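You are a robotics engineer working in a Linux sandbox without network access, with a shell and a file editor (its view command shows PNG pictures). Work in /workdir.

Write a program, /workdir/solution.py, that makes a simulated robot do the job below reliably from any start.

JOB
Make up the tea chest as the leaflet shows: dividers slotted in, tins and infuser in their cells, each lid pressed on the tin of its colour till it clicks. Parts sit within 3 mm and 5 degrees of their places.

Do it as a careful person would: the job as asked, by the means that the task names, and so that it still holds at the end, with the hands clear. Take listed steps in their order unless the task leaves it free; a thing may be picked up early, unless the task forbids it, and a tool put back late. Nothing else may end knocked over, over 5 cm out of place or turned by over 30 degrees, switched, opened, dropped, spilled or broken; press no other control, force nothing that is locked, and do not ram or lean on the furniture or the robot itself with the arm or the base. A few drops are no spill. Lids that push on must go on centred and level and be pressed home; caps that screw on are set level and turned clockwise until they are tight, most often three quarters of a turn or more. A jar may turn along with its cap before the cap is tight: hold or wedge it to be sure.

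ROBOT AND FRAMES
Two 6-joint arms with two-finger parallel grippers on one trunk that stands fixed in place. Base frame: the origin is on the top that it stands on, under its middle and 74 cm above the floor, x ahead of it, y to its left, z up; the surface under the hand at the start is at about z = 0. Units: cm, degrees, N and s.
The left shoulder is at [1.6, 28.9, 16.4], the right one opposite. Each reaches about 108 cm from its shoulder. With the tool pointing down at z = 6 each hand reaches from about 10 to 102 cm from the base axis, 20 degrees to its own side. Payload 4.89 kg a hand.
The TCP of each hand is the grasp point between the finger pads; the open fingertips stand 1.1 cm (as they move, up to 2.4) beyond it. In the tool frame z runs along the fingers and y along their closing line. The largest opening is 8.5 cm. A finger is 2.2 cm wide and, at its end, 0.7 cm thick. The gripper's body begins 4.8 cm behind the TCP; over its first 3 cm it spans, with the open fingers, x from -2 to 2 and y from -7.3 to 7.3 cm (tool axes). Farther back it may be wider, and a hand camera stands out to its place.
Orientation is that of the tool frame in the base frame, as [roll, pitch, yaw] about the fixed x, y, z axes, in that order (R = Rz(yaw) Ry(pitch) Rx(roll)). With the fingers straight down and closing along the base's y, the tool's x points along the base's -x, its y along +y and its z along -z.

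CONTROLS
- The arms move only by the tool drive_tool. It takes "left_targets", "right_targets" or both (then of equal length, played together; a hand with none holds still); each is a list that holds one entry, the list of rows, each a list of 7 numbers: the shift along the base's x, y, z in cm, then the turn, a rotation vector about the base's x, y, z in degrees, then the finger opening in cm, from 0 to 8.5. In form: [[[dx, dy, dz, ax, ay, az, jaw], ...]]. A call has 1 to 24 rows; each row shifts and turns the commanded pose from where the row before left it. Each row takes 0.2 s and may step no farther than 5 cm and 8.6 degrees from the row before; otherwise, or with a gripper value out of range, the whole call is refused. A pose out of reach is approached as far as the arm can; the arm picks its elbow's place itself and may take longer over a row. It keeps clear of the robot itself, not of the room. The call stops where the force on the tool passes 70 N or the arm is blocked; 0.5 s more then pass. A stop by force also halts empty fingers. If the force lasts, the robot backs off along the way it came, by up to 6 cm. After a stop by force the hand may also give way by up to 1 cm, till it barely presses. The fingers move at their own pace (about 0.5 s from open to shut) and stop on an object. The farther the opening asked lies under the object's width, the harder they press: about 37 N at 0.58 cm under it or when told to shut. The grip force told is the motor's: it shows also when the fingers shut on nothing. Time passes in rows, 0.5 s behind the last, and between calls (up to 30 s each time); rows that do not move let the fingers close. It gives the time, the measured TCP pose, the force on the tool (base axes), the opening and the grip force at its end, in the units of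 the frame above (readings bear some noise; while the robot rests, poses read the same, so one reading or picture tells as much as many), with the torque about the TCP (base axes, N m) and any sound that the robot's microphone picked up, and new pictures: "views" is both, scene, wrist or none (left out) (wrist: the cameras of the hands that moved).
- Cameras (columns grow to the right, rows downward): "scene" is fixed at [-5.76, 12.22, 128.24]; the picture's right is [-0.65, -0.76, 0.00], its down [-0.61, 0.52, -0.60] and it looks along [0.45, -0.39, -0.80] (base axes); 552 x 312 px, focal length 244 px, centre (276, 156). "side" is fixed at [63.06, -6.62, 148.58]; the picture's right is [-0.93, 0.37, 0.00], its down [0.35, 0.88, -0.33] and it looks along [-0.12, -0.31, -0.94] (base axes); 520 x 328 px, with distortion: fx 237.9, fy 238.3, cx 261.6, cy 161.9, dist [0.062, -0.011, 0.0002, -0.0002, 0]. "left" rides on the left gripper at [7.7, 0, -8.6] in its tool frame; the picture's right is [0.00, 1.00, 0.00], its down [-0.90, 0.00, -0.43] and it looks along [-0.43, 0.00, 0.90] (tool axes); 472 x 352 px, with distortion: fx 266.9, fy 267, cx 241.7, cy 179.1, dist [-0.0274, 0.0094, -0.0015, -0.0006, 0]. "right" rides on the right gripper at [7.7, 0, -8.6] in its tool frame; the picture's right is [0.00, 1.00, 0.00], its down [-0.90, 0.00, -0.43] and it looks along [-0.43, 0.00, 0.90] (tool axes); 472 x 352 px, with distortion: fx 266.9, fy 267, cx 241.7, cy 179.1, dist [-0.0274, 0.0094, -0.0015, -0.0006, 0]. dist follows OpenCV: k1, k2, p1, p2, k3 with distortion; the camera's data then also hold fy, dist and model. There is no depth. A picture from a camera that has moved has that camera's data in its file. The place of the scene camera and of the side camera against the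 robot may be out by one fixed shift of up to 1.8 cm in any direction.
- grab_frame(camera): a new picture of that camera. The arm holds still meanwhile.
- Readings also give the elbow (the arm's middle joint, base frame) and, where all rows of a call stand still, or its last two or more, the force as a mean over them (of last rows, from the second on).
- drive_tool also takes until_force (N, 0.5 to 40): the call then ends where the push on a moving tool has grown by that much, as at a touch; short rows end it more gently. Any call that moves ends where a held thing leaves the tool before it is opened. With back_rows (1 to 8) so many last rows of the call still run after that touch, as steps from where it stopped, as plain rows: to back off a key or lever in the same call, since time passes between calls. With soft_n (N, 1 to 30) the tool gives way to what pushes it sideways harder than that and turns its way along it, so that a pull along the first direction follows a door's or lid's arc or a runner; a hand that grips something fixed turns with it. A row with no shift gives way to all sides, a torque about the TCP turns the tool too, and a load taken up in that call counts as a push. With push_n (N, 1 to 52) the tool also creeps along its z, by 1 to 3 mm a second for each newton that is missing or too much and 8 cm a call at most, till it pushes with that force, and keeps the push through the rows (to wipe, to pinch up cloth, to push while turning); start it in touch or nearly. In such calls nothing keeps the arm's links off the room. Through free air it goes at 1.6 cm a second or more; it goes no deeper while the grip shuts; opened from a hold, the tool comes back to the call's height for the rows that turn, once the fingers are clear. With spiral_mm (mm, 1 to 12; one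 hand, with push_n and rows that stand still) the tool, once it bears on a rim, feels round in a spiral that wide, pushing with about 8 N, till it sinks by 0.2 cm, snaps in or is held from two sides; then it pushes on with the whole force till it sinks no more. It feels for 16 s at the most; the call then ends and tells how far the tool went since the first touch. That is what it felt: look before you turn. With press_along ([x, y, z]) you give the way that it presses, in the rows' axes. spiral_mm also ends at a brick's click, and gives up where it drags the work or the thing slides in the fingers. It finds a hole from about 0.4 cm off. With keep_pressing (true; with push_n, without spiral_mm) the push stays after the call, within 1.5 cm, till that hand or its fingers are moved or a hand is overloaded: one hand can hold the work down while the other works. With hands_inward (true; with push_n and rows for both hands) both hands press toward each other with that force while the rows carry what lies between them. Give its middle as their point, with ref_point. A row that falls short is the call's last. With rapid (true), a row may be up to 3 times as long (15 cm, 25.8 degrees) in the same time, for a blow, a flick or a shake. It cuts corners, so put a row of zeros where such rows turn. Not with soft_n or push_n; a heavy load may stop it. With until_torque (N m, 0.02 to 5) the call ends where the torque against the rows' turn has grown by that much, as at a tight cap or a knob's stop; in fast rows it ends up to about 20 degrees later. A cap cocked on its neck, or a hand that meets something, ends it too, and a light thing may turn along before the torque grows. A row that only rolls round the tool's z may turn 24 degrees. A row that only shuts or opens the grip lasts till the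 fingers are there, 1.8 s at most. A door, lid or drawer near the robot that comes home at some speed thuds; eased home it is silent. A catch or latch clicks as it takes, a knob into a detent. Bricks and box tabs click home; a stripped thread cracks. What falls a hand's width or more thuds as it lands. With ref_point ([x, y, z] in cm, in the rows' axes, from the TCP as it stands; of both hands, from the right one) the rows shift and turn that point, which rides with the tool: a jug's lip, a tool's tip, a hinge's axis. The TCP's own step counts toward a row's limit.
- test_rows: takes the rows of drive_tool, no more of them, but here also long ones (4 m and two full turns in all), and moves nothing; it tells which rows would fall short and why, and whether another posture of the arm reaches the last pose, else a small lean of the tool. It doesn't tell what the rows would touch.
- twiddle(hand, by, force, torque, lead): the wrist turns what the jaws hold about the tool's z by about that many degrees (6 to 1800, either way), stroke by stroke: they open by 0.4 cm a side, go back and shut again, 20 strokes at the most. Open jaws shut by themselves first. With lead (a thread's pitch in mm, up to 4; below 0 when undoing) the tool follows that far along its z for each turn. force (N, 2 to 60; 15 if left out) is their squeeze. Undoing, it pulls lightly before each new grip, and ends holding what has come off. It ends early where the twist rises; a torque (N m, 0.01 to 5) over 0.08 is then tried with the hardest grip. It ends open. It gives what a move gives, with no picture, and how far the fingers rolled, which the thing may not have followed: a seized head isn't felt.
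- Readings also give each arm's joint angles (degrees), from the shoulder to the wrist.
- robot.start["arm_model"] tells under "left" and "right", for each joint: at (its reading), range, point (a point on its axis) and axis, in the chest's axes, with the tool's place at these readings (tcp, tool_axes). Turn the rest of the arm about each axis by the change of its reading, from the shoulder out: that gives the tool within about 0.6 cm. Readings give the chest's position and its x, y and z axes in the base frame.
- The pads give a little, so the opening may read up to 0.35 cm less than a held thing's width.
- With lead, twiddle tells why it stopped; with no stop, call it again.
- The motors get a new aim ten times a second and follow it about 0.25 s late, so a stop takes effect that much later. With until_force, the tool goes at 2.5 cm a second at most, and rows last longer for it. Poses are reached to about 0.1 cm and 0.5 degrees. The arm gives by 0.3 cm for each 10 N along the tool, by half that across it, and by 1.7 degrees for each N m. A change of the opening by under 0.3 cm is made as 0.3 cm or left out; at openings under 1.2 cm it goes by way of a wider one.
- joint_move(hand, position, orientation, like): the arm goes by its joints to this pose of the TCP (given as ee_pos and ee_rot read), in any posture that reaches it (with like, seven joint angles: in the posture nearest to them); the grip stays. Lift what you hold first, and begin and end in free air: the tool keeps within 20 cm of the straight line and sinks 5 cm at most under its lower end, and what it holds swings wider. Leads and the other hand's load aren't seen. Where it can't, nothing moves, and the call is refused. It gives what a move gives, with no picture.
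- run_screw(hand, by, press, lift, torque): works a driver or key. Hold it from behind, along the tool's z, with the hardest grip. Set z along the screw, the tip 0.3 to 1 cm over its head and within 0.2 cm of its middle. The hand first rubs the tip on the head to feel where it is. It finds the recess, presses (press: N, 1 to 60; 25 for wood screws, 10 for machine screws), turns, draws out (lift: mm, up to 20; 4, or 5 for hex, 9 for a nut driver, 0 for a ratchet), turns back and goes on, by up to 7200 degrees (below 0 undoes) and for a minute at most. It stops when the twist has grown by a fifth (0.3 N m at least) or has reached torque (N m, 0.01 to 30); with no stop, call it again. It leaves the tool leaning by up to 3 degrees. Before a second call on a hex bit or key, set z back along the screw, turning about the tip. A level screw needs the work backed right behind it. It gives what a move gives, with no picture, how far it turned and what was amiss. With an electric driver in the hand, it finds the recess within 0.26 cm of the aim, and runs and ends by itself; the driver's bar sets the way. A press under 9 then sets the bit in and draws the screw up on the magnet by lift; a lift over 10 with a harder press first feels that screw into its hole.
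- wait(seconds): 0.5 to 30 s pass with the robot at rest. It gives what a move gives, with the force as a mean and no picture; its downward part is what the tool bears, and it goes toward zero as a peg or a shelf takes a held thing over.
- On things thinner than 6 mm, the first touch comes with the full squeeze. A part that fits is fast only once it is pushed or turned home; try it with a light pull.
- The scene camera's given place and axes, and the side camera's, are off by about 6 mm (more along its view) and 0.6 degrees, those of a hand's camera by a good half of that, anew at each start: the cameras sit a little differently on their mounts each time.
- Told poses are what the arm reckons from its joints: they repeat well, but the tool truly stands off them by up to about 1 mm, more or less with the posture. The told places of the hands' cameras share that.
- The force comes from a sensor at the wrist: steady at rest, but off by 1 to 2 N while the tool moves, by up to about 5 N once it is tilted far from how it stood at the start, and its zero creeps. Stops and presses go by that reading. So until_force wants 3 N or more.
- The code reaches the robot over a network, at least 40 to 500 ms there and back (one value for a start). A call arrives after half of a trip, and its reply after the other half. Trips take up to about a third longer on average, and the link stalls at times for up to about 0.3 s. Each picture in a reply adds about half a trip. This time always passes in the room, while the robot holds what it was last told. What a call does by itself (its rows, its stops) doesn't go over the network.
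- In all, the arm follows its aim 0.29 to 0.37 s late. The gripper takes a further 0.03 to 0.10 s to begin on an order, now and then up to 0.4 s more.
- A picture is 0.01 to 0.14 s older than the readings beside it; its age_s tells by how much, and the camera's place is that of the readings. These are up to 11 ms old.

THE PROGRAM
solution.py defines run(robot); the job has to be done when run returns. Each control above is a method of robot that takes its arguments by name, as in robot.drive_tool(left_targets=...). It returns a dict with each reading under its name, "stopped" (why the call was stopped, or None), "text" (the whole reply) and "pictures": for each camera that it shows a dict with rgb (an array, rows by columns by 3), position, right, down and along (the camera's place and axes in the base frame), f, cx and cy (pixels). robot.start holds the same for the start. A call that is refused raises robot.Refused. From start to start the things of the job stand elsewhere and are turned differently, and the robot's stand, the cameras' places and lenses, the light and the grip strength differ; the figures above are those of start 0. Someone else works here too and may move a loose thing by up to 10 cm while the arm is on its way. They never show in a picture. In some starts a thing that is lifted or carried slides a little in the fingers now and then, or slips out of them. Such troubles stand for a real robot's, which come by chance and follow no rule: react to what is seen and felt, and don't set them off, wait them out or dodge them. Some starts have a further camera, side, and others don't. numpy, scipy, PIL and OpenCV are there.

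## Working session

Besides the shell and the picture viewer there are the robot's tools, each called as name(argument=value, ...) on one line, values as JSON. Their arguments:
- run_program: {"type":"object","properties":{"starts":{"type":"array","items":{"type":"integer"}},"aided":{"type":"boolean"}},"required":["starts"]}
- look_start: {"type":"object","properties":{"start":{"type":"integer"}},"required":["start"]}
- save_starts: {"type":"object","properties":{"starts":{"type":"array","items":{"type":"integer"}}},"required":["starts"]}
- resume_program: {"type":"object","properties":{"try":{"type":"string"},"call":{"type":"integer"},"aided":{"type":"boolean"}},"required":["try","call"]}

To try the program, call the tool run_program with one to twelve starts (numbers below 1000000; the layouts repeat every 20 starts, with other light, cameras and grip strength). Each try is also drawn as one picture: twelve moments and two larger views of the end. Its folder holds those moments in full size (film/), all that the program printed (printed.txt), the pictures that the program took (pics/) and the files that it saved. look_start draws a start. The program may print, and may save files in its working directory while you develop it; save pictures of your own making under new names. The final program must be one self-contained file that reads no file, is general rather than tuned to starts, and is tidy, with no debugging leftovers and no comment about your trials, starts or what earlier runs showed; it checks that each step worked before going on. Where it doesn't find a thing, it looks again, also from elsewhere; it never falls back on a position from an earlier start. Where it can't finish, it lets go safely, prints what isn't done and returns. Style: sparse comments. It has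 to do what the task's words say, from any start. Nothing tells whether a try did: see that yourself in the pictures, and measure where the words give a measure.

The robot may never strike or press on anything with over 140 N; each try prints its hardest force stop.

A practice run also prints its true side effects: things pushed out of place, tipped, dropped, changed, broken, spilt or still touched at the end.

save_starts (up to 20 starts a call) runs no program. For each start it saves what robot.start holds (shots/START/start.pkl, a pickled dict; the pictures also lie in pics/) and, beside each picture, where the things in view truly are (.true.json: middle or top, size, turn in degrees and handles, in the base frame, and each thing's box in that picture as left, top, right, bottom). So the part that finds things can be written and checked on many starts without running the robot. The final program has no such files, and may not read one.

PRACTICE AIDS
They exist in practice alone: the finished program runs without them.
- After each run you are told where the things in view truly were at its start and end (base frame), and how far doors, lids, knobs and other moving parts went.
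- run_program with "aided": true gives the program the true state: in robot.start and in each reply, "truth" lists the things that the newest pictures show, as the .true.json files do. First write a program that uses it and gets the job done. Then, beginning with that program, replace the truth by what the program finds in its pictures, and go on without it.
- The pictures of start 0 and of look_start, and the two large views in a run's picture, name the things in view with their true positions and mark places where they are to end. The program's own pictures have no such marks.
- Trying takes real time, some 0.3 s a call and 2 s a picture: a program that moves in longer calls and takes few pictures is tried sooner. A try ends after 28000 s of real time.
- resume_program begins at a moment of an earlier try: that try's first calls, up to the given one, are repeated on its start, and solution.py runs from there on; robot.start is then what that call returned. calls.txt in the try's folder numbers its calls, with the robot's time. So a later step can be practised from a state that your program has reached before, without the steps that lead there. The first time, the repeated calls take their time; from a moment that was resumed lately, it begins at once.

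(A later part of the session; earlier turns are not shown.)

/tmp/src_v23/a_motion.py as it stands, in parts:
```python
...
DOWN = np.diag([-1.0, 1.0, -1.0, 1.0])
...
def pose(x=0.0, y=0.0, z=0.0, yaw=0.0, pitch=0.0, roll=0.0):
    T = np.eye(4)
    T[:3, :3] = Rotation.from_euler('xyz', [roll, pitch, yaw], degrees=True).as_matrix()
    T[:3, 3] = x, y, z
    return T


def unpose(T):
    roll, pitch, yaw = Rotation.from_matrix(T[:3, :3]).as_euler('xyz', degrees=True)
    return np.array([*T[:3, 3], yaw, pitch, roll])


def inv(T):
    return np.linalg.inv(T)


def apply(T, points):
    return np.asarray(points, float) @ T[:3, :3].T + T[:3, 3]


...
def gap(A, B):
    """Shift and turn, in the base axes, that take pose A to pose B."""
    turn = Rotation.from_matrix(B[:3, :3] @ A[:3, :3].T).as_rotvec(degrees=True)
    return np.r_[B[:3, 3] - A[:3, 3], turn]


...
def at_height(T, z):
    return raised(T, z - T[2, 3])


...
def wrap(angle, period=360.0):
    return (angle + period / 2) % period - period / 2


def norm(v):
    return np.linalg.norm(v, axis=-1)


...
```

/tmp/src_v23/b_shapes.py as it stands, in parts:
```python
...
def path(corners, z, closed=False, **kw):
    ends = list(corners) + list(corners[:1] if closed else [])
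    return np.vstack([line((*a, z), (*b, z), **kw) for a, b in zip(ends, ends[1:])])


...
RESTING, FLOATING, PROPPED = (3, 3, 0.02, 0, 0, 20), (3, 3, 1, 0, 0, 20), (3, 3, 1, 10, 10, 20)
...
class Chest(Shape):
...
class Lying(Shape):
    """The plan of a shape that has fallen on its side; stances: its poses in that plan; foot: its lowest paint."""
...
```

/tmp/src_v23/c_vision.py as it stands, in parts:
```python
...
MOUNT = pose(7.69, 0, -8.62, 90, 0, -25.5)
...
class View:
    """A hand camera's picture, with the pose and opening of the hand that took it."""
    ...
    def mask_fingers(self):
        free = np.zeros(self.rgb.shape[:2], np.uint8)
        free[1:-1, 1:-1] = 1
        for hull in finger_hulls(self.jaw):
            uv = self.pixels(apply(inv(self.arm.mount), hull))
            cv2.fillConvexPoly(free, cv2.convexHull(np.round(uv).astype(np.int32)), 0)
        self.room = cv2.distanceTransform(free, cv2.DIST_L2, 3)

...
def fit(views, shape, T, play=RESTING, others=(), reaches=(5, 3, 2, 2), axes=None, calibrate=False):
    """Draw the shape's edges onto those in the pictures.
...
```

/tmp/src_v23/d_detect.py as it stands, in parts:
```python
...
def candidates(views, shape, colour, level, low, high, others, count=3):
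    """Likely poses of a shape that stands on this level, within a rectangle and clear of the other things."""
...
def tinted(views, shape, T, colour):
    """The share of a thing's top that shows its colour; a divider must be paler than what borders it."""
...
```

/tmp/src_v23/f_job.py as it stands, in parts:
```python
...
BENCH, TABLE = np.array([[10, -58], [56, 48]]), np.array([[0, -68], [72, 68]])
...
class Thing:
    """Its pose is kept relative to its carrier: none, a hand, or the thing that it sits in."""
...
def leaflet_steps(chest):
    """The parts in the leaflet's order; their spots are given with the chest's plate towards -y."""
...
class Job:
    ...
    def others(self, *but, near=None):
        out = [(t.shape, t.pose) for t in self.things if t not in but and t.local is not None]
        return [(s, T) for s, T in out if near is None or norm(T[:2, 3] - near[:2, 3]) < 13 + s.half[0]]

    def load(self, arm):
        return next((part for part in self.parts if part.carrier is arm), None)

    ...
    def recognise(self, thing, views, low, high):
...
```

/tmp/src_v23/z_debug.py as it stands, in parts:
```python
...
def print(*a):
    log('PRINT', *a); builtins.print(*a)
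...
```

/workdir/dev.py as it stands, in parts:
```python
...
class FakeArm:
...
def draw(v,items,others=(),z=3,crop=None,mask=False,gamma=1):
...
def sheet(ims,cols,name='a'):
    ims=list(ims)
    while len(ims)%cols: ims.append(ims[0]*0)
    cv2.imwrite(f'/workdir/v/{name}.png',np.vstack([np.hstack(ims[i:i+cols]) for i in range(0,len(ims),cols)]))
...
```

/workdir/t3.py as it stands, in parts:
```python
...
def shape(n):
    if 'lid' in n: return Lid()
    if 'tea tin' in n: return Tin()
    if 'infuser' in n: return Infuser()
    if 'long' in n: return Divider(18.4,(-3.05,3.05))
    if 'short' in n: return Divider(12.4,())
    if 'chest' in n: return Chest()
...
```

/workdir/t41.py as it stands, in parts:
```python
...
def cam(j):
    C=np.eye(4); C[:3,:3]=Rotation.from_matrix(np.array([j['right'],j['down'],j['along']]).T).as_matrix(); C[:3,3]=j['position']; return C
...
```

View /workdir/v/a.png

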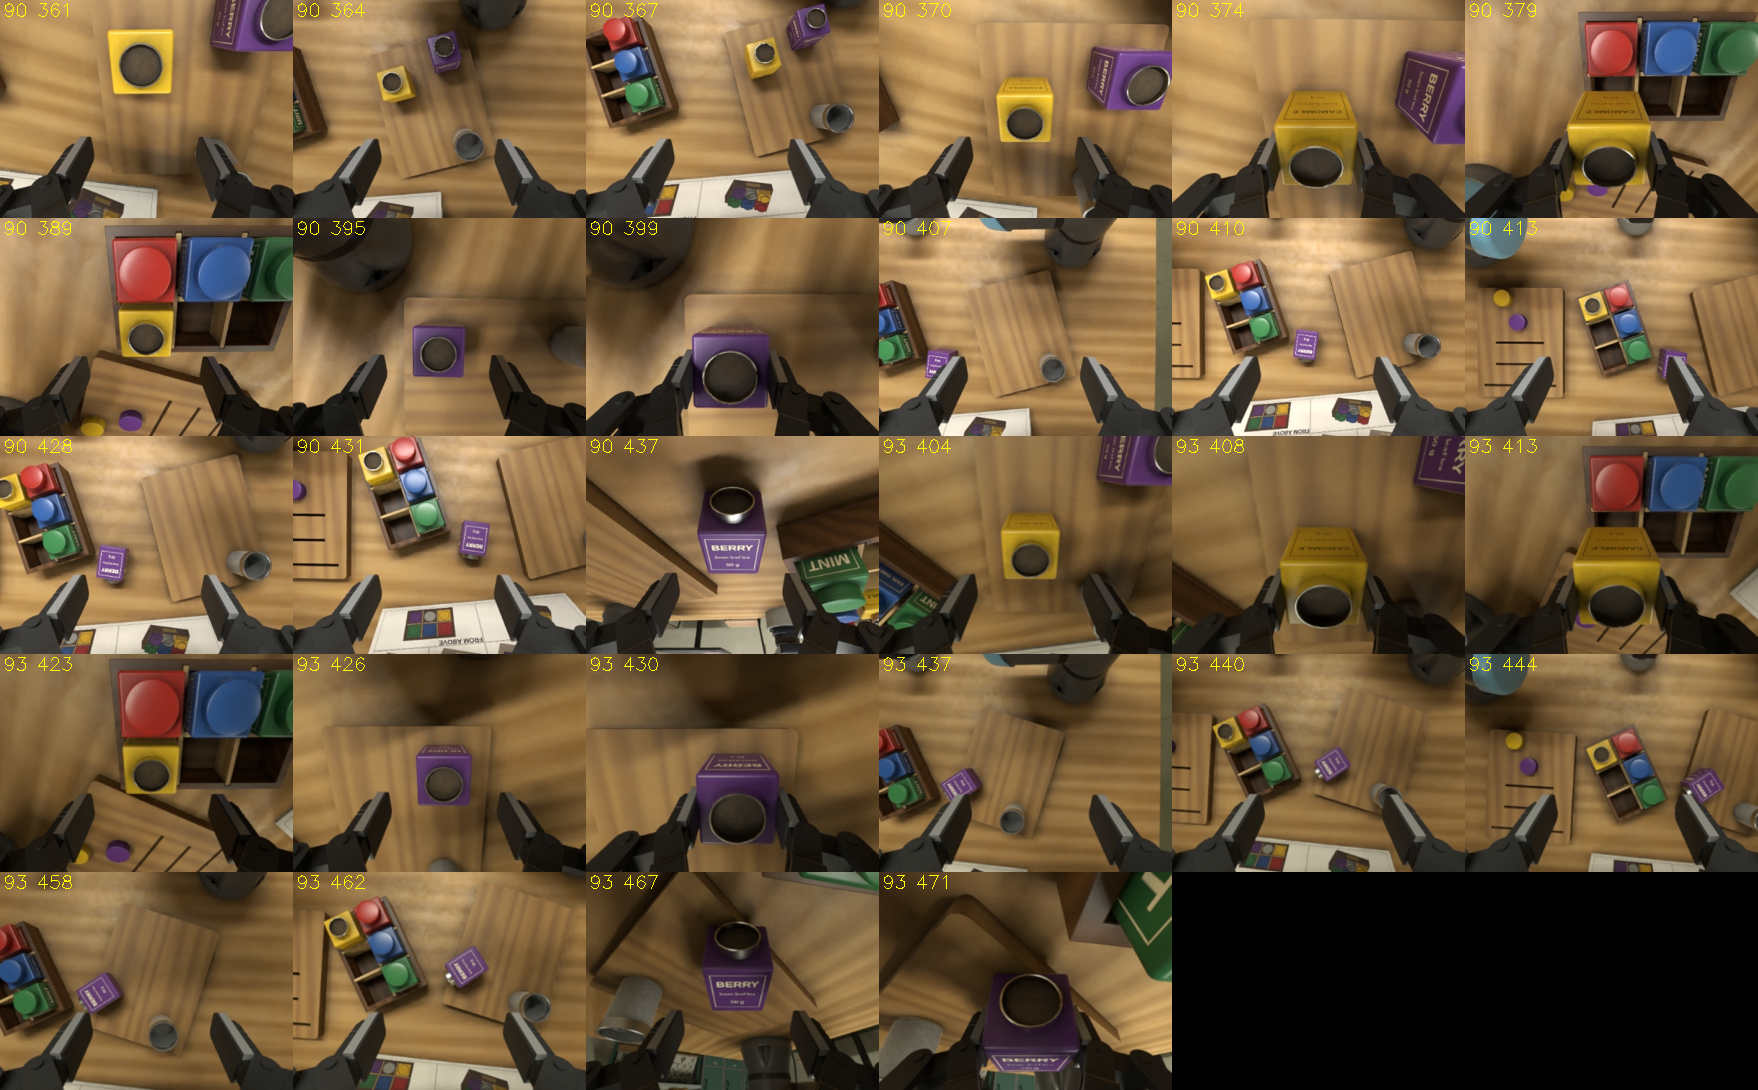

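```bash
cd /workdir && cat > t44.py <<'E'
from t41 import *
import time
def setup(run):
    G={}; C=None; cache=f'/tmp/cal_{run}.pkl'
    cal=pickle.load(open(cache,'rb')) if os.path.exists(cache) else None
    arms={}
    for side in ('left','right'):
        fs=sorted(glob.glob(f'runs/{run}/pics/*_{side}.json'),key=lambda f:int(os.path.basename(f).split('_')[0])); arm=arms[side]=FakeArm(side)
        M=inv(DOWN)@cam(json.load(open(fs[0]))); M[:3,3]=MOUNT[:3,3]
        for f in fs: G[int(os.path.basename(f).split('_')[0])]=(f,arm,M)
    def get(n,jaw=8.45):
        f,arm,M=G[n]; j=json.load(open(f)); j['rgb']=cv2.imread(f[:-4]+'png')[:,:,::-1].copy()
        v=View(arm,j,cam(j)@inv(M),jaw); v.raw=j['rgb']; v.n=n; return v
    if cal is None:
        cal={}
        for side,arm in arms.items():
            V=[get(n) for n in sorted(G) if n and G[n][1] is arm and n<80][:8]
            ch=Chest()
            C=at_height(max((fit(V[:3],ch,T,FLOATING,(),(6,4,3,2,2)) for T in candidates(V[:3],ch,None,0,*BENCH,[])),key=lambda r:r[1])[0],0)
            for r in ((12,8,5,3,2,2),(2,2)):
                C,sh,_=fit(V,ch,C,reaches=r,calibrate=True)
                for v in V: v.mask_fingers()
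            cal[side]=arm.mount
        cal['C']=C; pickle.dump(cal,open(cache,'wb'))
    for side,arm in arms.items(): arm.mount=cal[side]
    return get,cal['C']
def job(C,yaw,upto):
    j=Job.__new__(Job); j.chest=Thing('chest',Chest()); j.parts=leaflet_steps(j.chest); j.things=[j.chest]+j.parts
    j.chest.pose=min((C,C@pose(yaw=180)),key=lambda T:abs(wrap(unpose(T)[3]-yaw)))
    for p in j.parts:
        p.origin=pose(30,20,2)
        if p.name==upto: return j,p
        p.carrier=p.home; p.local=p.spot
CASES=[('044_start94',-172,'yellow tin',(41,4.5),[[378,381,384,389,392,395],[399,402],[406,409],[420,424],[724,727],[826,829],[832,835]]),
       ('044_start90',19,'purple tin',(38,7),[[407,410,413,417,420,424],[428,431]]),
       ('044_start93',25,'purple tin',(35,14),[[437,440,444,448,451,454],[458,462]]),
       ('041_start67',41,'red tin',(25,18),[[296,300,303,307,310,313],[318,321]])]
def descr(T):
    c=apply(T,(0,0,3.75)); a=T[:3,2]
    return 'c %s az %4.0f el %4.0f roll %3.0f'%(c.round(2),math.degrees(math.atan2(a[1],a[0])),math.degrees(math.asin(a[2])),math.degrees(math.asin(min(abs(T[2,0]),abs(T[2,1])))))
if __name__=='__main__':
    ims=[]
    for run,yaw,name,at,sets in CASES:
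        get,C=setup(run)
        for ns in sets:
            j,p=job(C,yaw,name); V=[get(n) for n in ns]; t=time.process_time()
            area=BENCH if len(ns)>2 else (np.array(at)-14,np.array(at)+14)
            ok=j.recognise(p,V,*area)
            print(run,ns[0],descr(p.pose) if ok else None,'%.1fs'%(time.process_time()-t),flush=True)
            if ok: ims+= [draw(v,[(p.shape,p.pose)],j.others(p),z=3,crop=50) for v in (V[1:3] if len(V)>2 else V)]
    sheet(ims,6)
E
python t44.py
```

```text
044_start94 378 None 6.8s
044_start94 399 c [40.72  3.84  2.65] az   60 el    0 roll   0 1.2s
044_start94 406 c [42.18  2.97  4.65] az  -28 el    0 roll   0 1.2s
044_start94 420 c [40.24  4.22  2.65] az -119 el    0 roll   0 1.3s
044_start94 724 c [40.26  4.22  2.65] az -119 el    0 roll   0 1.2s
044_start94 826 None 1.3s
044_start94 832 c [40.28  4.26  2.65] az -115 el    0 roll   0 1.2s
044_start90 407 c [39.25  8.66  2.65] az   -7 el    0 roll   0 5.8s
044_start90 428 c [39.13  8.68  2.65] az   -8 el    0 roll   0 1.1s
044_start93 437 c [34.77 13.74  4.66] az  -57 el    0 roll   0 5.5s
044_start93 458 c [34.73 13.78  4.65] az  -57 el    0 roll   0 1.1s
041_start67 296 c [23.2  18.    5.76] az    0 el   90 roll   0 6.1s
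041_start67 318 c [23.25 17.95  5.76] az    0 el   90 roll   0 0.8s
```

```bash
cd /workdir && cat > t45.py <<'E'
from t44 import *
def stances(shape):
    r,_,h=shape.half
    return [pose(0,0,r+(0.9 if pitch or roll else 0),yaw,pitch,roll)@pose(-h,0,0,0,90) for yaw in (0,180) for pitch,roll in ((0,0),(20,0),(-20,0),(0,20),(0,-20))]
ims=[]
for run,yaw,name,at,sets in CASES:
    get,C=setup(run)
    for ns in sets:
        j,p=job(C,yaw,name); V=[get(n) for n in ns]; t=time.process_time(); sh=p.shape
        area=BENCH if len(ns)>2 else (np.array(at)-14,np.array(at)+14)
        R=[]
        for level in (2,0):
            for ci,T0 in enumerate(candidates(V,Lying(sh),p.colour,level,*area,j.others(p))):
                for k,S in enumerate(stances(sh)):
                    if level==2 and k%5: continue
                    T,share,seen=fit(V,sh,T0@S,PROPPED,j.others(p,near=T0),(6,4,3,2,2))
                    tint=tinted(V,sh,T,p.colour)
                    R.append((share*tint*seen/(seen+15),share,tint,seen,level,ci,k,T))
        R.sort(key=lambda r:-r[0]); print(run,ns[0],len(R),'%.1fs'%(time.process_time()-t))
        shown=[]
        for r in R:
            if all(norm(gap(r[-1],U)[:3])>0.5 for U in shown) and len(shown)<4:
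                shown.append(r[-1]); print('   %.2f sh %.2f tint %.2f seen %3.0f L%d c%d k%d'%r[:-1],descr(r[-1]),'x%d'%sum(norm(gap(r[-1],q[-1])[:3])<0.3 for q in R),flush=True)
        ims+=[draw(v,[(sh,R[0][-1])],j.others(p),z=3,crop=50) for v in (V[1:3] if len(V)>2 else V)]
sheet(ims,6)
E
python t45.py
```

```text
044_start94 378 36 6.1s
   0.79 sh 0.83 tint 0.99 seen 437 L0 c0 k6 c [40.15  3.73  3.77] az -119 el  -20 roll   7 x2
   0.69 sh 0.72 tint 1.00 seen 430 L0 c0 k3 c [40.57  4.48  4.01] az   61 el   18 roll   7 x2
   0.54 sh 0.56 tint 1.00 seen 417 L0 c1 k9 c [39.38  2.39  3.48] az -120 el  -13 roll   7 x1
   0.53 sh 0.55 tint 1.00 seen 397 L0 c2 k3 c [41.4   5.89  4.21] az   59 el    5 roll   8 x1
044_start94 399 36 1.5s
   0.81 sh 0.88 tint 0.99 seen 169 L0 c0 k6 c [40.2   3.76  3.79] az -119 el  -19 roll   7 x1
   0.61 sh 0.67 tint 0.99 seen 172 L2 c0 k5 c [40.34  4.11  4.37] az -120 el   -6 roll   7 x2
   0.61 sh 0.67 tint 1.00 seen 154 L0 c0 k3 c [40.53  4.21  3.6 ] az   59 el    4 roll   7 x2
   0.58 sh 0.65 tint 0.99 seen 150 L0 c0 k0 c [40.79  4.1   2.84] az   59 el    5 roll   2 x1
044_start94 406 36 1.6s
   0.81 sh 0.88 tint 1.00 seen 182 L2 c0 k5 c [40.19  3.79  3.63] az -119 el  -17 roll   8 x2
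   0.67 sh 0.73 tint 1.00 seen 190 L0 c0 k3 c [40.48  4.36  3.7 ] az   62 el    6 roll   8 x1
   0.60 sh 0.76 tint 0.86 seen 189 L0 c0 k9 c [40.41  4.16  3.91] az -118 el   -8 roll   8 x1
   0.55 sh 0.60 tint 1.00 seen 186 L2 c1 k0 c [40.86  5.    4.13] az   63 el    1 roll   8 x1
044_start94 420 36 1.6s
   0.80 sh 0.88 tint 1.00 seen 182 L0 c0 k6 c [40.19  3.78  3.66] az -119 el  -18 roll   7 x1
   0.68 sh 0.75 tint 0.98 seen 188 L0 c0 k9 c [40.35  4.07  3.73] az -118 el   -6 roll   7 x3
   0.62 sh 0.67 tint 1.00 seen 191 L0 c0 k0 c [40.47  4.28  3.32] az   62 el    5 roll   6 x3
   0.57 sh 0.63 tint 1.00 seen 173 L0 c0 k1 c [40.39  4.08  3.45] az   65 el  -28 roll   6 x1
044_start94 724 36 1.6s
   0.80 sh 0.88 tint 0.99 seen 183 L0 c0 k6 c [40.2   3.79  3.65] az -120 el  -18 roll   8 x1
   0.67 sh 0.74 tint 0.98 seen 188 L0 c0 k9 c [40.36  4.07  3.64] az -118 el   -6 roll   7 x2
   0.61 sh 0.66 tint 1.00 seen 190 L2 c0 k0 c [40.52  4.36  3.98] az   62 el   -2 roll   8 x1
   0.60 sh 0.65 tint 1.00 seen 192 L0 c0 k3 c [40.5   4.32  3.47] az   62 el    7 roll   7 x2
044_start94 826 36 1.5s
   0.80 sh 0.87 tint 1.00 seen 182 L0 c0 k6 c [40.2   3.78  3.61] az -119 el  -19 roll   8 x1
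   0.68 sh 0.73 tint 1.00 seen 190 L0 c0 k3 c [40.49  4.33  3.71] az   63 el    6 roll   8 x1
   0.60 sh 0.76 tint 0.86 seen 189 L0 c0 k9 c [40.41  4.14  3.92] az -118 el   -8 roll   8 x2
   0.59 sh 0.65 tint 1.00 seen 153 L0 c1 k9 c [39.57  2.61  3.26] az -118 el  -13 roll   8 x1
044_start94 832 36 1.6s
   0.83 sh 0.90 tint 1.00 seen 185 L0 c0 k6 c [40.19  3.77  3.7 ] az -120 el  -19 roll   8 x1
   0.69 sh 0.77 tint 0.97 seen 193 L0 c0 k9 c [40.34  4.08  3.75] az -118 el   -6 roll   7 x3
   0.67 sh 0.73 tint 1.00 seen 154 L0 c0 k1 c [40.36  4.36  2.92] az   71 el  -45 roll   8 x1
   0.60 sh 0.65 tint 1.00 seen 189 L0 c0 k0 c [40.41  4.33  3.43] az   63 el    6 roll   7 x1
044_start90 407 36 5.6s
   0.68 sh 0.71 tint 1.00 seen 344 L0 c0 k6 c [39.25  8.65  2.69] az   -8 el    0 roll   0 x2
   0.55 sh 0.58 tint 1.00 seen 345 L0 c0 k5 c [39.29  8.79  2.36] az  -10 el    7 roll   2 x1
   0.47 sh 0.49 tint 1.00 seen 312 L0 c2 k5 c [37.86  7.09  1.55] az  -98 el   -4 roll   2 x3
   0.40 sh 0.42 tint 0.99 seen 370 L0 c2 k8 c [37.95  7.02  3.29] az -101 el    3 roll  10 x2
044_start90 428 36 1.6s
   0.67 sh 0.73 tint 1.00 seen 195 L2 c0 k5 c [39.32  9.08  2.28] az   -8 el    2 roll   9 x2
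   0.67 sh 0.75 tint 0.96 seen 194 L0 c0 k6 c [39.26  8.58  2.16] az   -8 el    2 roll   3 x2
   0.59 sh 0.68 tint 0.94 seen 177 L0 c0 k5 c [39.33  8.69  1.51] az   -8 el    2 roll   2 x1
   0.48 sh 0.54 tint 0.97 seen 167 L0 c2 k6 c [37.99  7.23  3.46] az -101 el  -17 roll   3 x1
044_start93 437 36 6.0s
   0.62 sh 0.65 tint 1.00 seen 386 L2 c0 k5 c [34.89 14.    4.29] az  -56 el   -1 roll   4 x1
   0.57 sh 0.60 tint 0.99 seen 371 L0 c0 k6 c [34.76 14.58  3.53] az  -54 el   -5 roll   6 x1
   0.49 sh 0.58 tint 0.89 seen 329 L0 c0 k1 c [34.65 14.4   3.58] az  120 el  -35 roll   4 x1
   0.48 sh 0.61 tint 0.82 seen 392 L0 c0 k5 c [34.77 14.66  2.96] az  -56 el    3 roll   7 x2
044_start93 458 36 1.7s
   0.68 sh 0.75 tint 0.98 seen 174 L2 c0 k5 c [34.76 13.82  3.67] az  -57 el    1 roll   1 x3
   0.62 sh 0.67 tint 1.00 seen 177 L0 c0 k5 c [34.7  13.63  2.18] az  -57 el   -5 roll   1 x2
   0.56 sh 0.61 tint 1.00 seen 180 L2 c2 k0 c [35.5  15.66  4.61] az   33 el   -1 roll   0 x1
   0.50 sh 0.64 tint 0.86 seen 166 L0 c0 k6 c [34.82 13.64  2.5 ] az  -58 el  -23 roll   1 x1
041_start67 296 26 5.4s
   0.33 sh 0.42 tint 0.82 seen 396 L0 c1 k1 c [22.88 20.15  2.57] az  175 el  -17 roll  12 x1
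   0.25 sh 0.47 tint 0.54 seen 428 L0 c1 k0 c [22.14 20.43  2.02] az  178 el    5 roll   4 x2
   0.24 sh 0.43 tint 0.56 seen 385 L0 c1 k4 c [22.31 20.1   3.2 ] az  175 el    9 roll  17 x1
   0.23 sh 0.43 tint 0.55 seen 405 L0 c0 k0 c [23.05 17.7   3.02] az   90 el    2 roll   8 x2
041_start67 318 12 0.8s
   0.35 sh 0.61 tint 0.62 seen 183 L2 c0 k5 c [23.22 17.49  4.04] az  -96 el   -2 roll   2 x2
   0.33 sh 0.54 tint 0.66 seen 182 L0 c0 k1 c [23.31 17.79  5.05] az   84 el  -17 roll   2 x1
   0.28 sh 0.57 tint 0.54 seen 186 L0 c0 k9 c [23.24 17.66  3.13] az  -95 el    2 roll   6 x3
   0.24 sh 0.53 tint 0.50 seen 180 L0 c0 k0 c [23.24 17.92  3.07] az   86 el   -6 roll   6 x1
```

View /workdir/v/a.png

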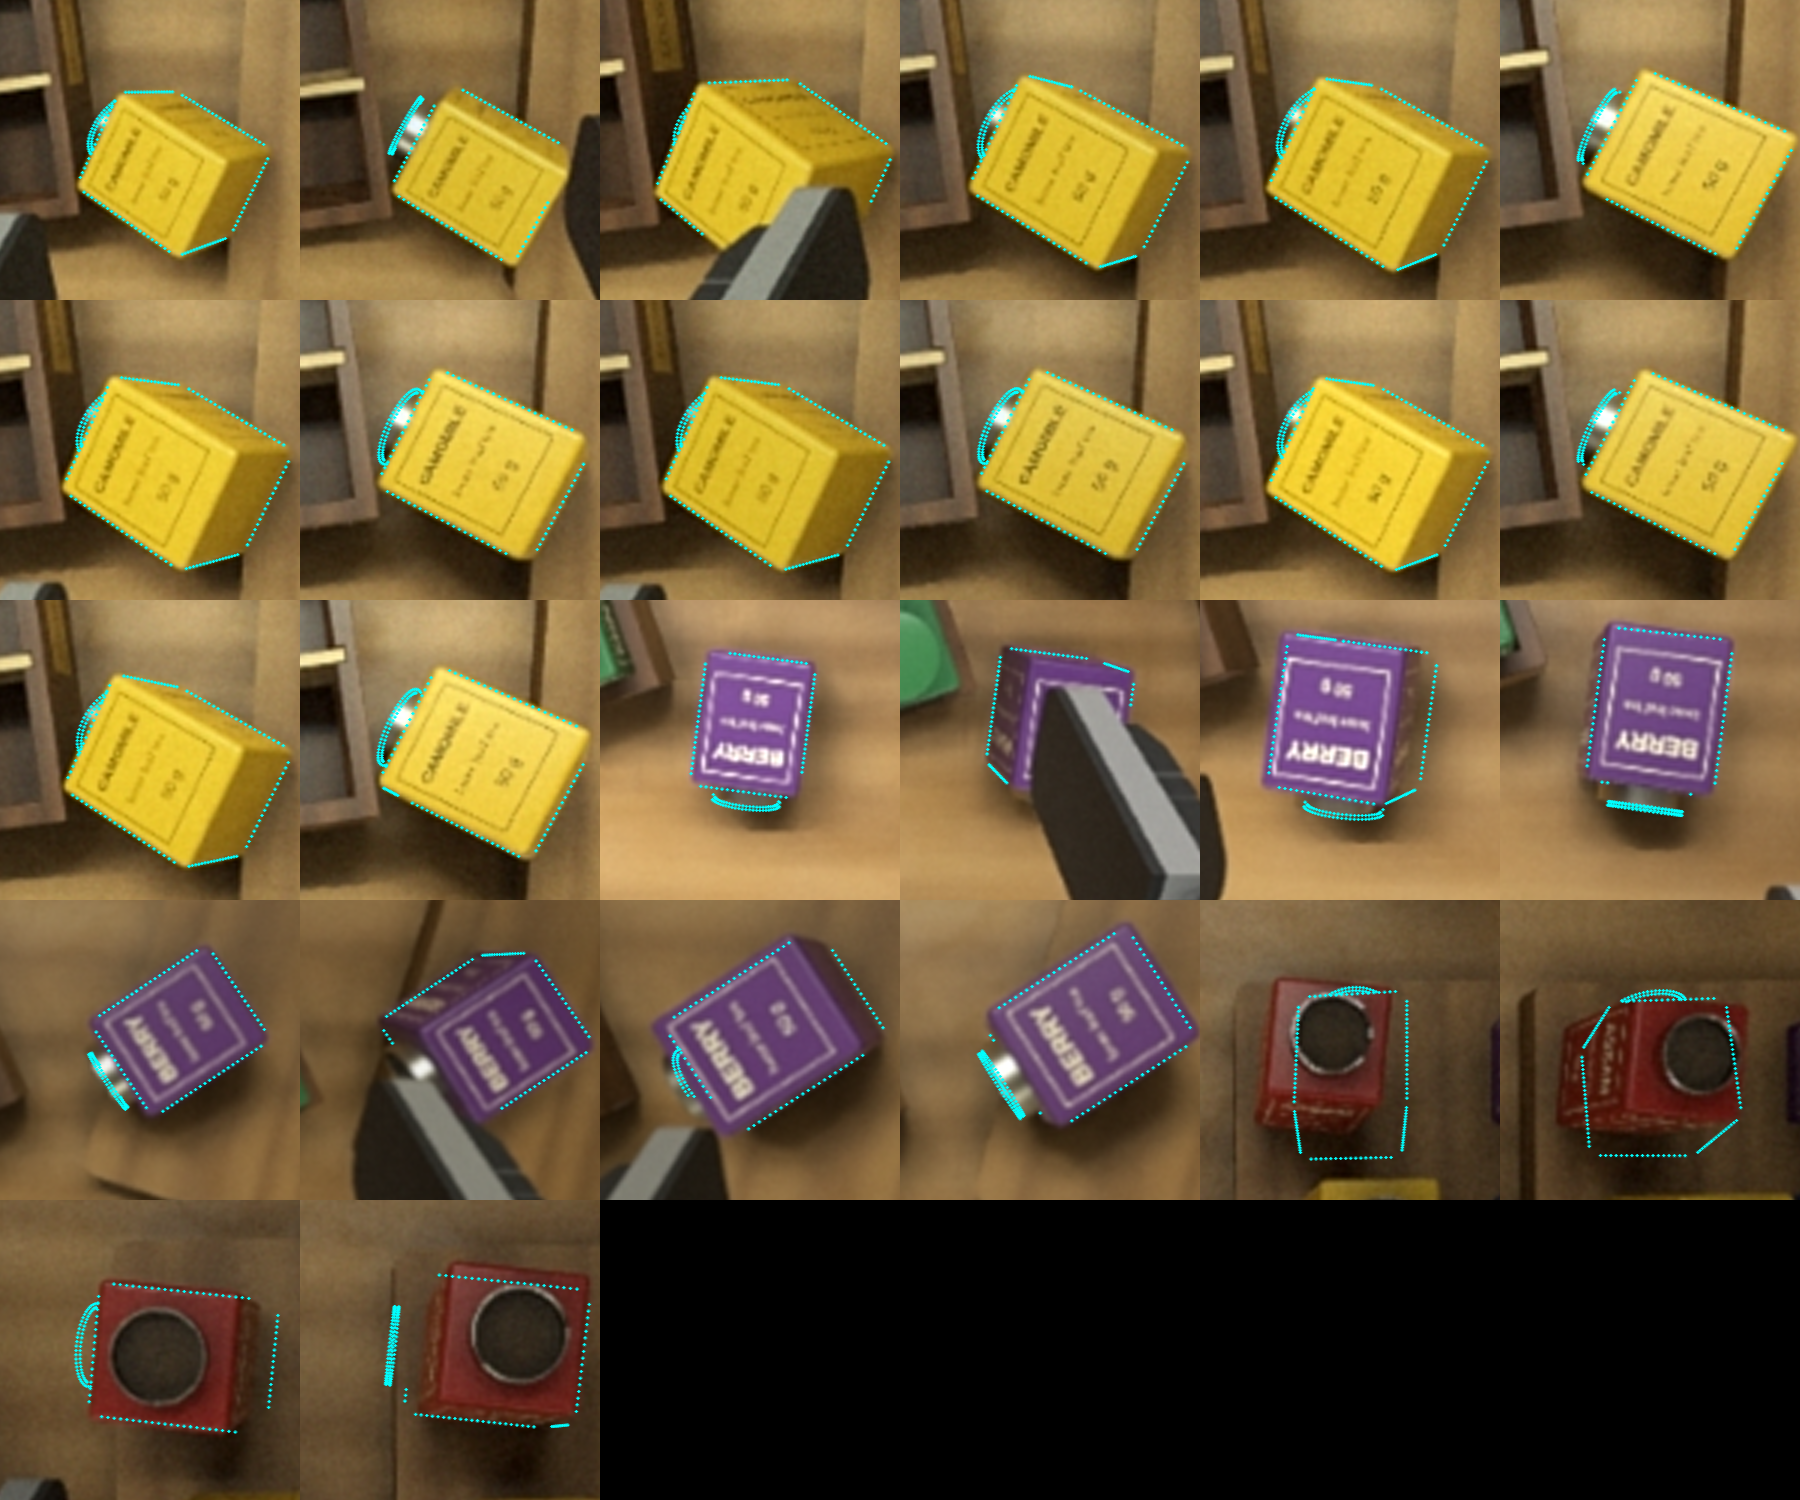

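```bash
cd /workdir && cmp solution.py /tmp/final_v23.py && echo same && wc -l solution.py src/* && ls runs | tail -15 && cat t44.py && cat t45.py
```

```text
same
  1223 solution.py
    73 src/a_motion.py
   208 src/b_shapes.py
   159 src/c_vision.py
   103 src/d_detect.py
   128 src/e_arm.py
   552 src/f_job.py
   105 src/z_debug.py
  2551 total
042_start78
042_start79
043_start67
043_start70
043_start76
044_start90
044_start91
044_start92
044_start93
044_start94
044_start95
044_start96
044_start97
044_start98
044_start99
from t41 import *
import time
def setup(run):
    G={}; C=None; cache=f'/tmp/cal_{run}.pkl'
    cal=pickle.load(open(cache,'rb')) if os.path.exists(cache) else None
    arms={}
    for side in ('left','right'):
        fs=sorted(glob.glob(f'runs/{run}/pics/*_{side}.json'),key=lambda f:int(os.path.basename(f).split('_')[0])); arm=arms[side]=FakeArm(side)
        M=inv(DOWN)@cam(json.load(open(fs[0]))); M[:3,3]=MOUNT[:3,3]
        for f in fs: G[int(os.path.basename(f).split('_')[0])]=(f,arm,M)
    def get(n,jaw=8.45):
        f,arm,M=G[n]; j=json.load(open(f)); j['rgb']=cv2.imread(f[:-4]+'png')[:,:,::-1].copy()
        v=View(arm,j,cam(j)@inv(M),jaw); v.raw=j['rgb']; v.n=n; return v
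    if cal is None:
        cal={}
        for side,arm in arms.items():
            V=[get(n) for n in sorted(G) if n and G[n][1] is arm and n<80][:8]
            ch=Chest()
            C=at_height(max((fit(V[:3],ch,T,FLOATING,(),(6,4,3,2,2)) for T in candidates(V[:3],ch,None,0,*BENCH,[])),key=lambda r:r[1])[0],0)
            for r in ((12,8,5,3,2,2),(2,2)):
                C,sh,_=fit(V,ch,C,reaches=r,calibrate=True)
                for v in V: v.mask_fingers()
            cal[side]=arm.mount
        cal['C']=C; pickle.dump(cal,open(cache,'wb'))
    for side,arm in arms.items(): arm.mount=cal[side]
    return get,cal['C']
def job(C,yaw,upto):
    j=Job.__new__(Job); j.chest=Thing('chest',Chest()); j.parts=leaflet_steps(j.chest); j.things=[j.chest]+j.parts
    j.chest.pose=min((C,C@pose(yaw=180)),key=lambda T:abs(wrap(unpose(T)[3]-yaw)))
    for p in j.parts:
        p.origin=pose(30,20,2)
        if p.name==upto: return j,p
        p.carrier=p.home; p.local=p.spot
CASES=[('044_start94',-172,'yellow tin',(41,4.5),[[378,381,384,389,392,395],[399,402],[406,409],[420,424],[724,727],[826,829],[832,835]]),
       ('044_start90',19,'purple tin',(38,7),[[407,410,413,417,420,424],[428,431]]),
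       ('044_start93',25,'purple tin',(35,14),[[437,440,444,448,451,454],[458,462]]),
       ('041_start67',41,'red tin',(25,18),[[296,300,303,307,310,313],[318,321]])]
def descr(T):
    c=apply(T,(0,0,3.75)); a=T[:3,2]
    return 'c %s az %4.0f el %4.0f roll %3.0f'%(c.round(2),math.degrees(math.atan2(a[1],a[0])),math.degrees(math.asin(a[2])),math.degrees(math.asin(min(abs(T[2,0]),abs(T[2,1])))))
if __name__=='__main__':
    ims=[]
    for run,yaw,name,at,sets in CASES:
        get,C=setup(run)
        for ns in sets:
            j,p=job(C,yaw,name); V=[get(n) for n in ns]; t=time.process_time()
            area=BENCH if len(ns)>2 else (np.array(at)-14,np.array(at)+14)
            ok=j.recognise(p,V,*area)
            print(run,ns[0],descr(p.pose) if ok else None,'%.1fs'%(time.process_time()-t),flush=True)
            if ok: ims+= [draw(v,[(p.shape,p.pose)],j.others(p),z=3,crop=50) for v in (V[1:3] if len(V)>2 else V)]
    sheet(ims,6)
from t44 import *
def stances(shape):
    r,_,h=shape.half
    return [pose(0,0,r+(0.9 if pitch or roll else 0),yaw,pitch,roll)@pose(-h,0,0,0,90) for yaw in (0,180) for pitch,roll in ((0,0),(20,0),(-20,0),(0,20),(0,-20))]
ims=[]
for run,yaw,name,at,sets in CASES:
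    get,C=setup(run)
    for ns in sets:
        j,p=job(C,yaw,name); V=[get(n) for n in ns]; t=time.process_time(); sh=p.shape
        area=BENCH if len(ns)>2 else (np.array(at)-14,np.array(at)+14)
        R=[]
        for level in (2,0):
            for ci,T0 in enumerate(candidates(V,Lying(sh),p.colour,level,*area,j.others(p))):
                for k,S in enumerate(stances(sh)):
                    if level==2 and k%5: continue
                    T,share,seen=fit(V,sh,T0@S,PROPPED,j.others(p,near=T0),(6,4,3,2,2))
                    tint=tinted(V,sh,T,p.colour)
                    R.append((share*tint*seen/(seen+15),share,tint,seen,level,ci,k,T))
        R.sort(key=lambda r:-r[0]); print(run,ns[0],len(R),'%.1fs'%(time.process_time()-t))
        shown=[]
        for r in R:
            if all(norm(gap(r[-1],U)[:3])>0.5 for U in shown) and len(shown)<4:
                shown.append(r[-1]); print('   %.2f sh %.2f tint %.2f seen %3.0f L%d c%d k%d'%r[:-1],descr(r[-1]),'x%d'%sum(norm(gap(r[-1],q[-1])[:3])<0.3 for q in R),flush=True)
        ims+=[draw(v,[(sh,R[0][-1])],j.others(p),z=3,crop=50) for v in (V[1:3] if len(V)>2 else V)]
sheet(ims,6)
```

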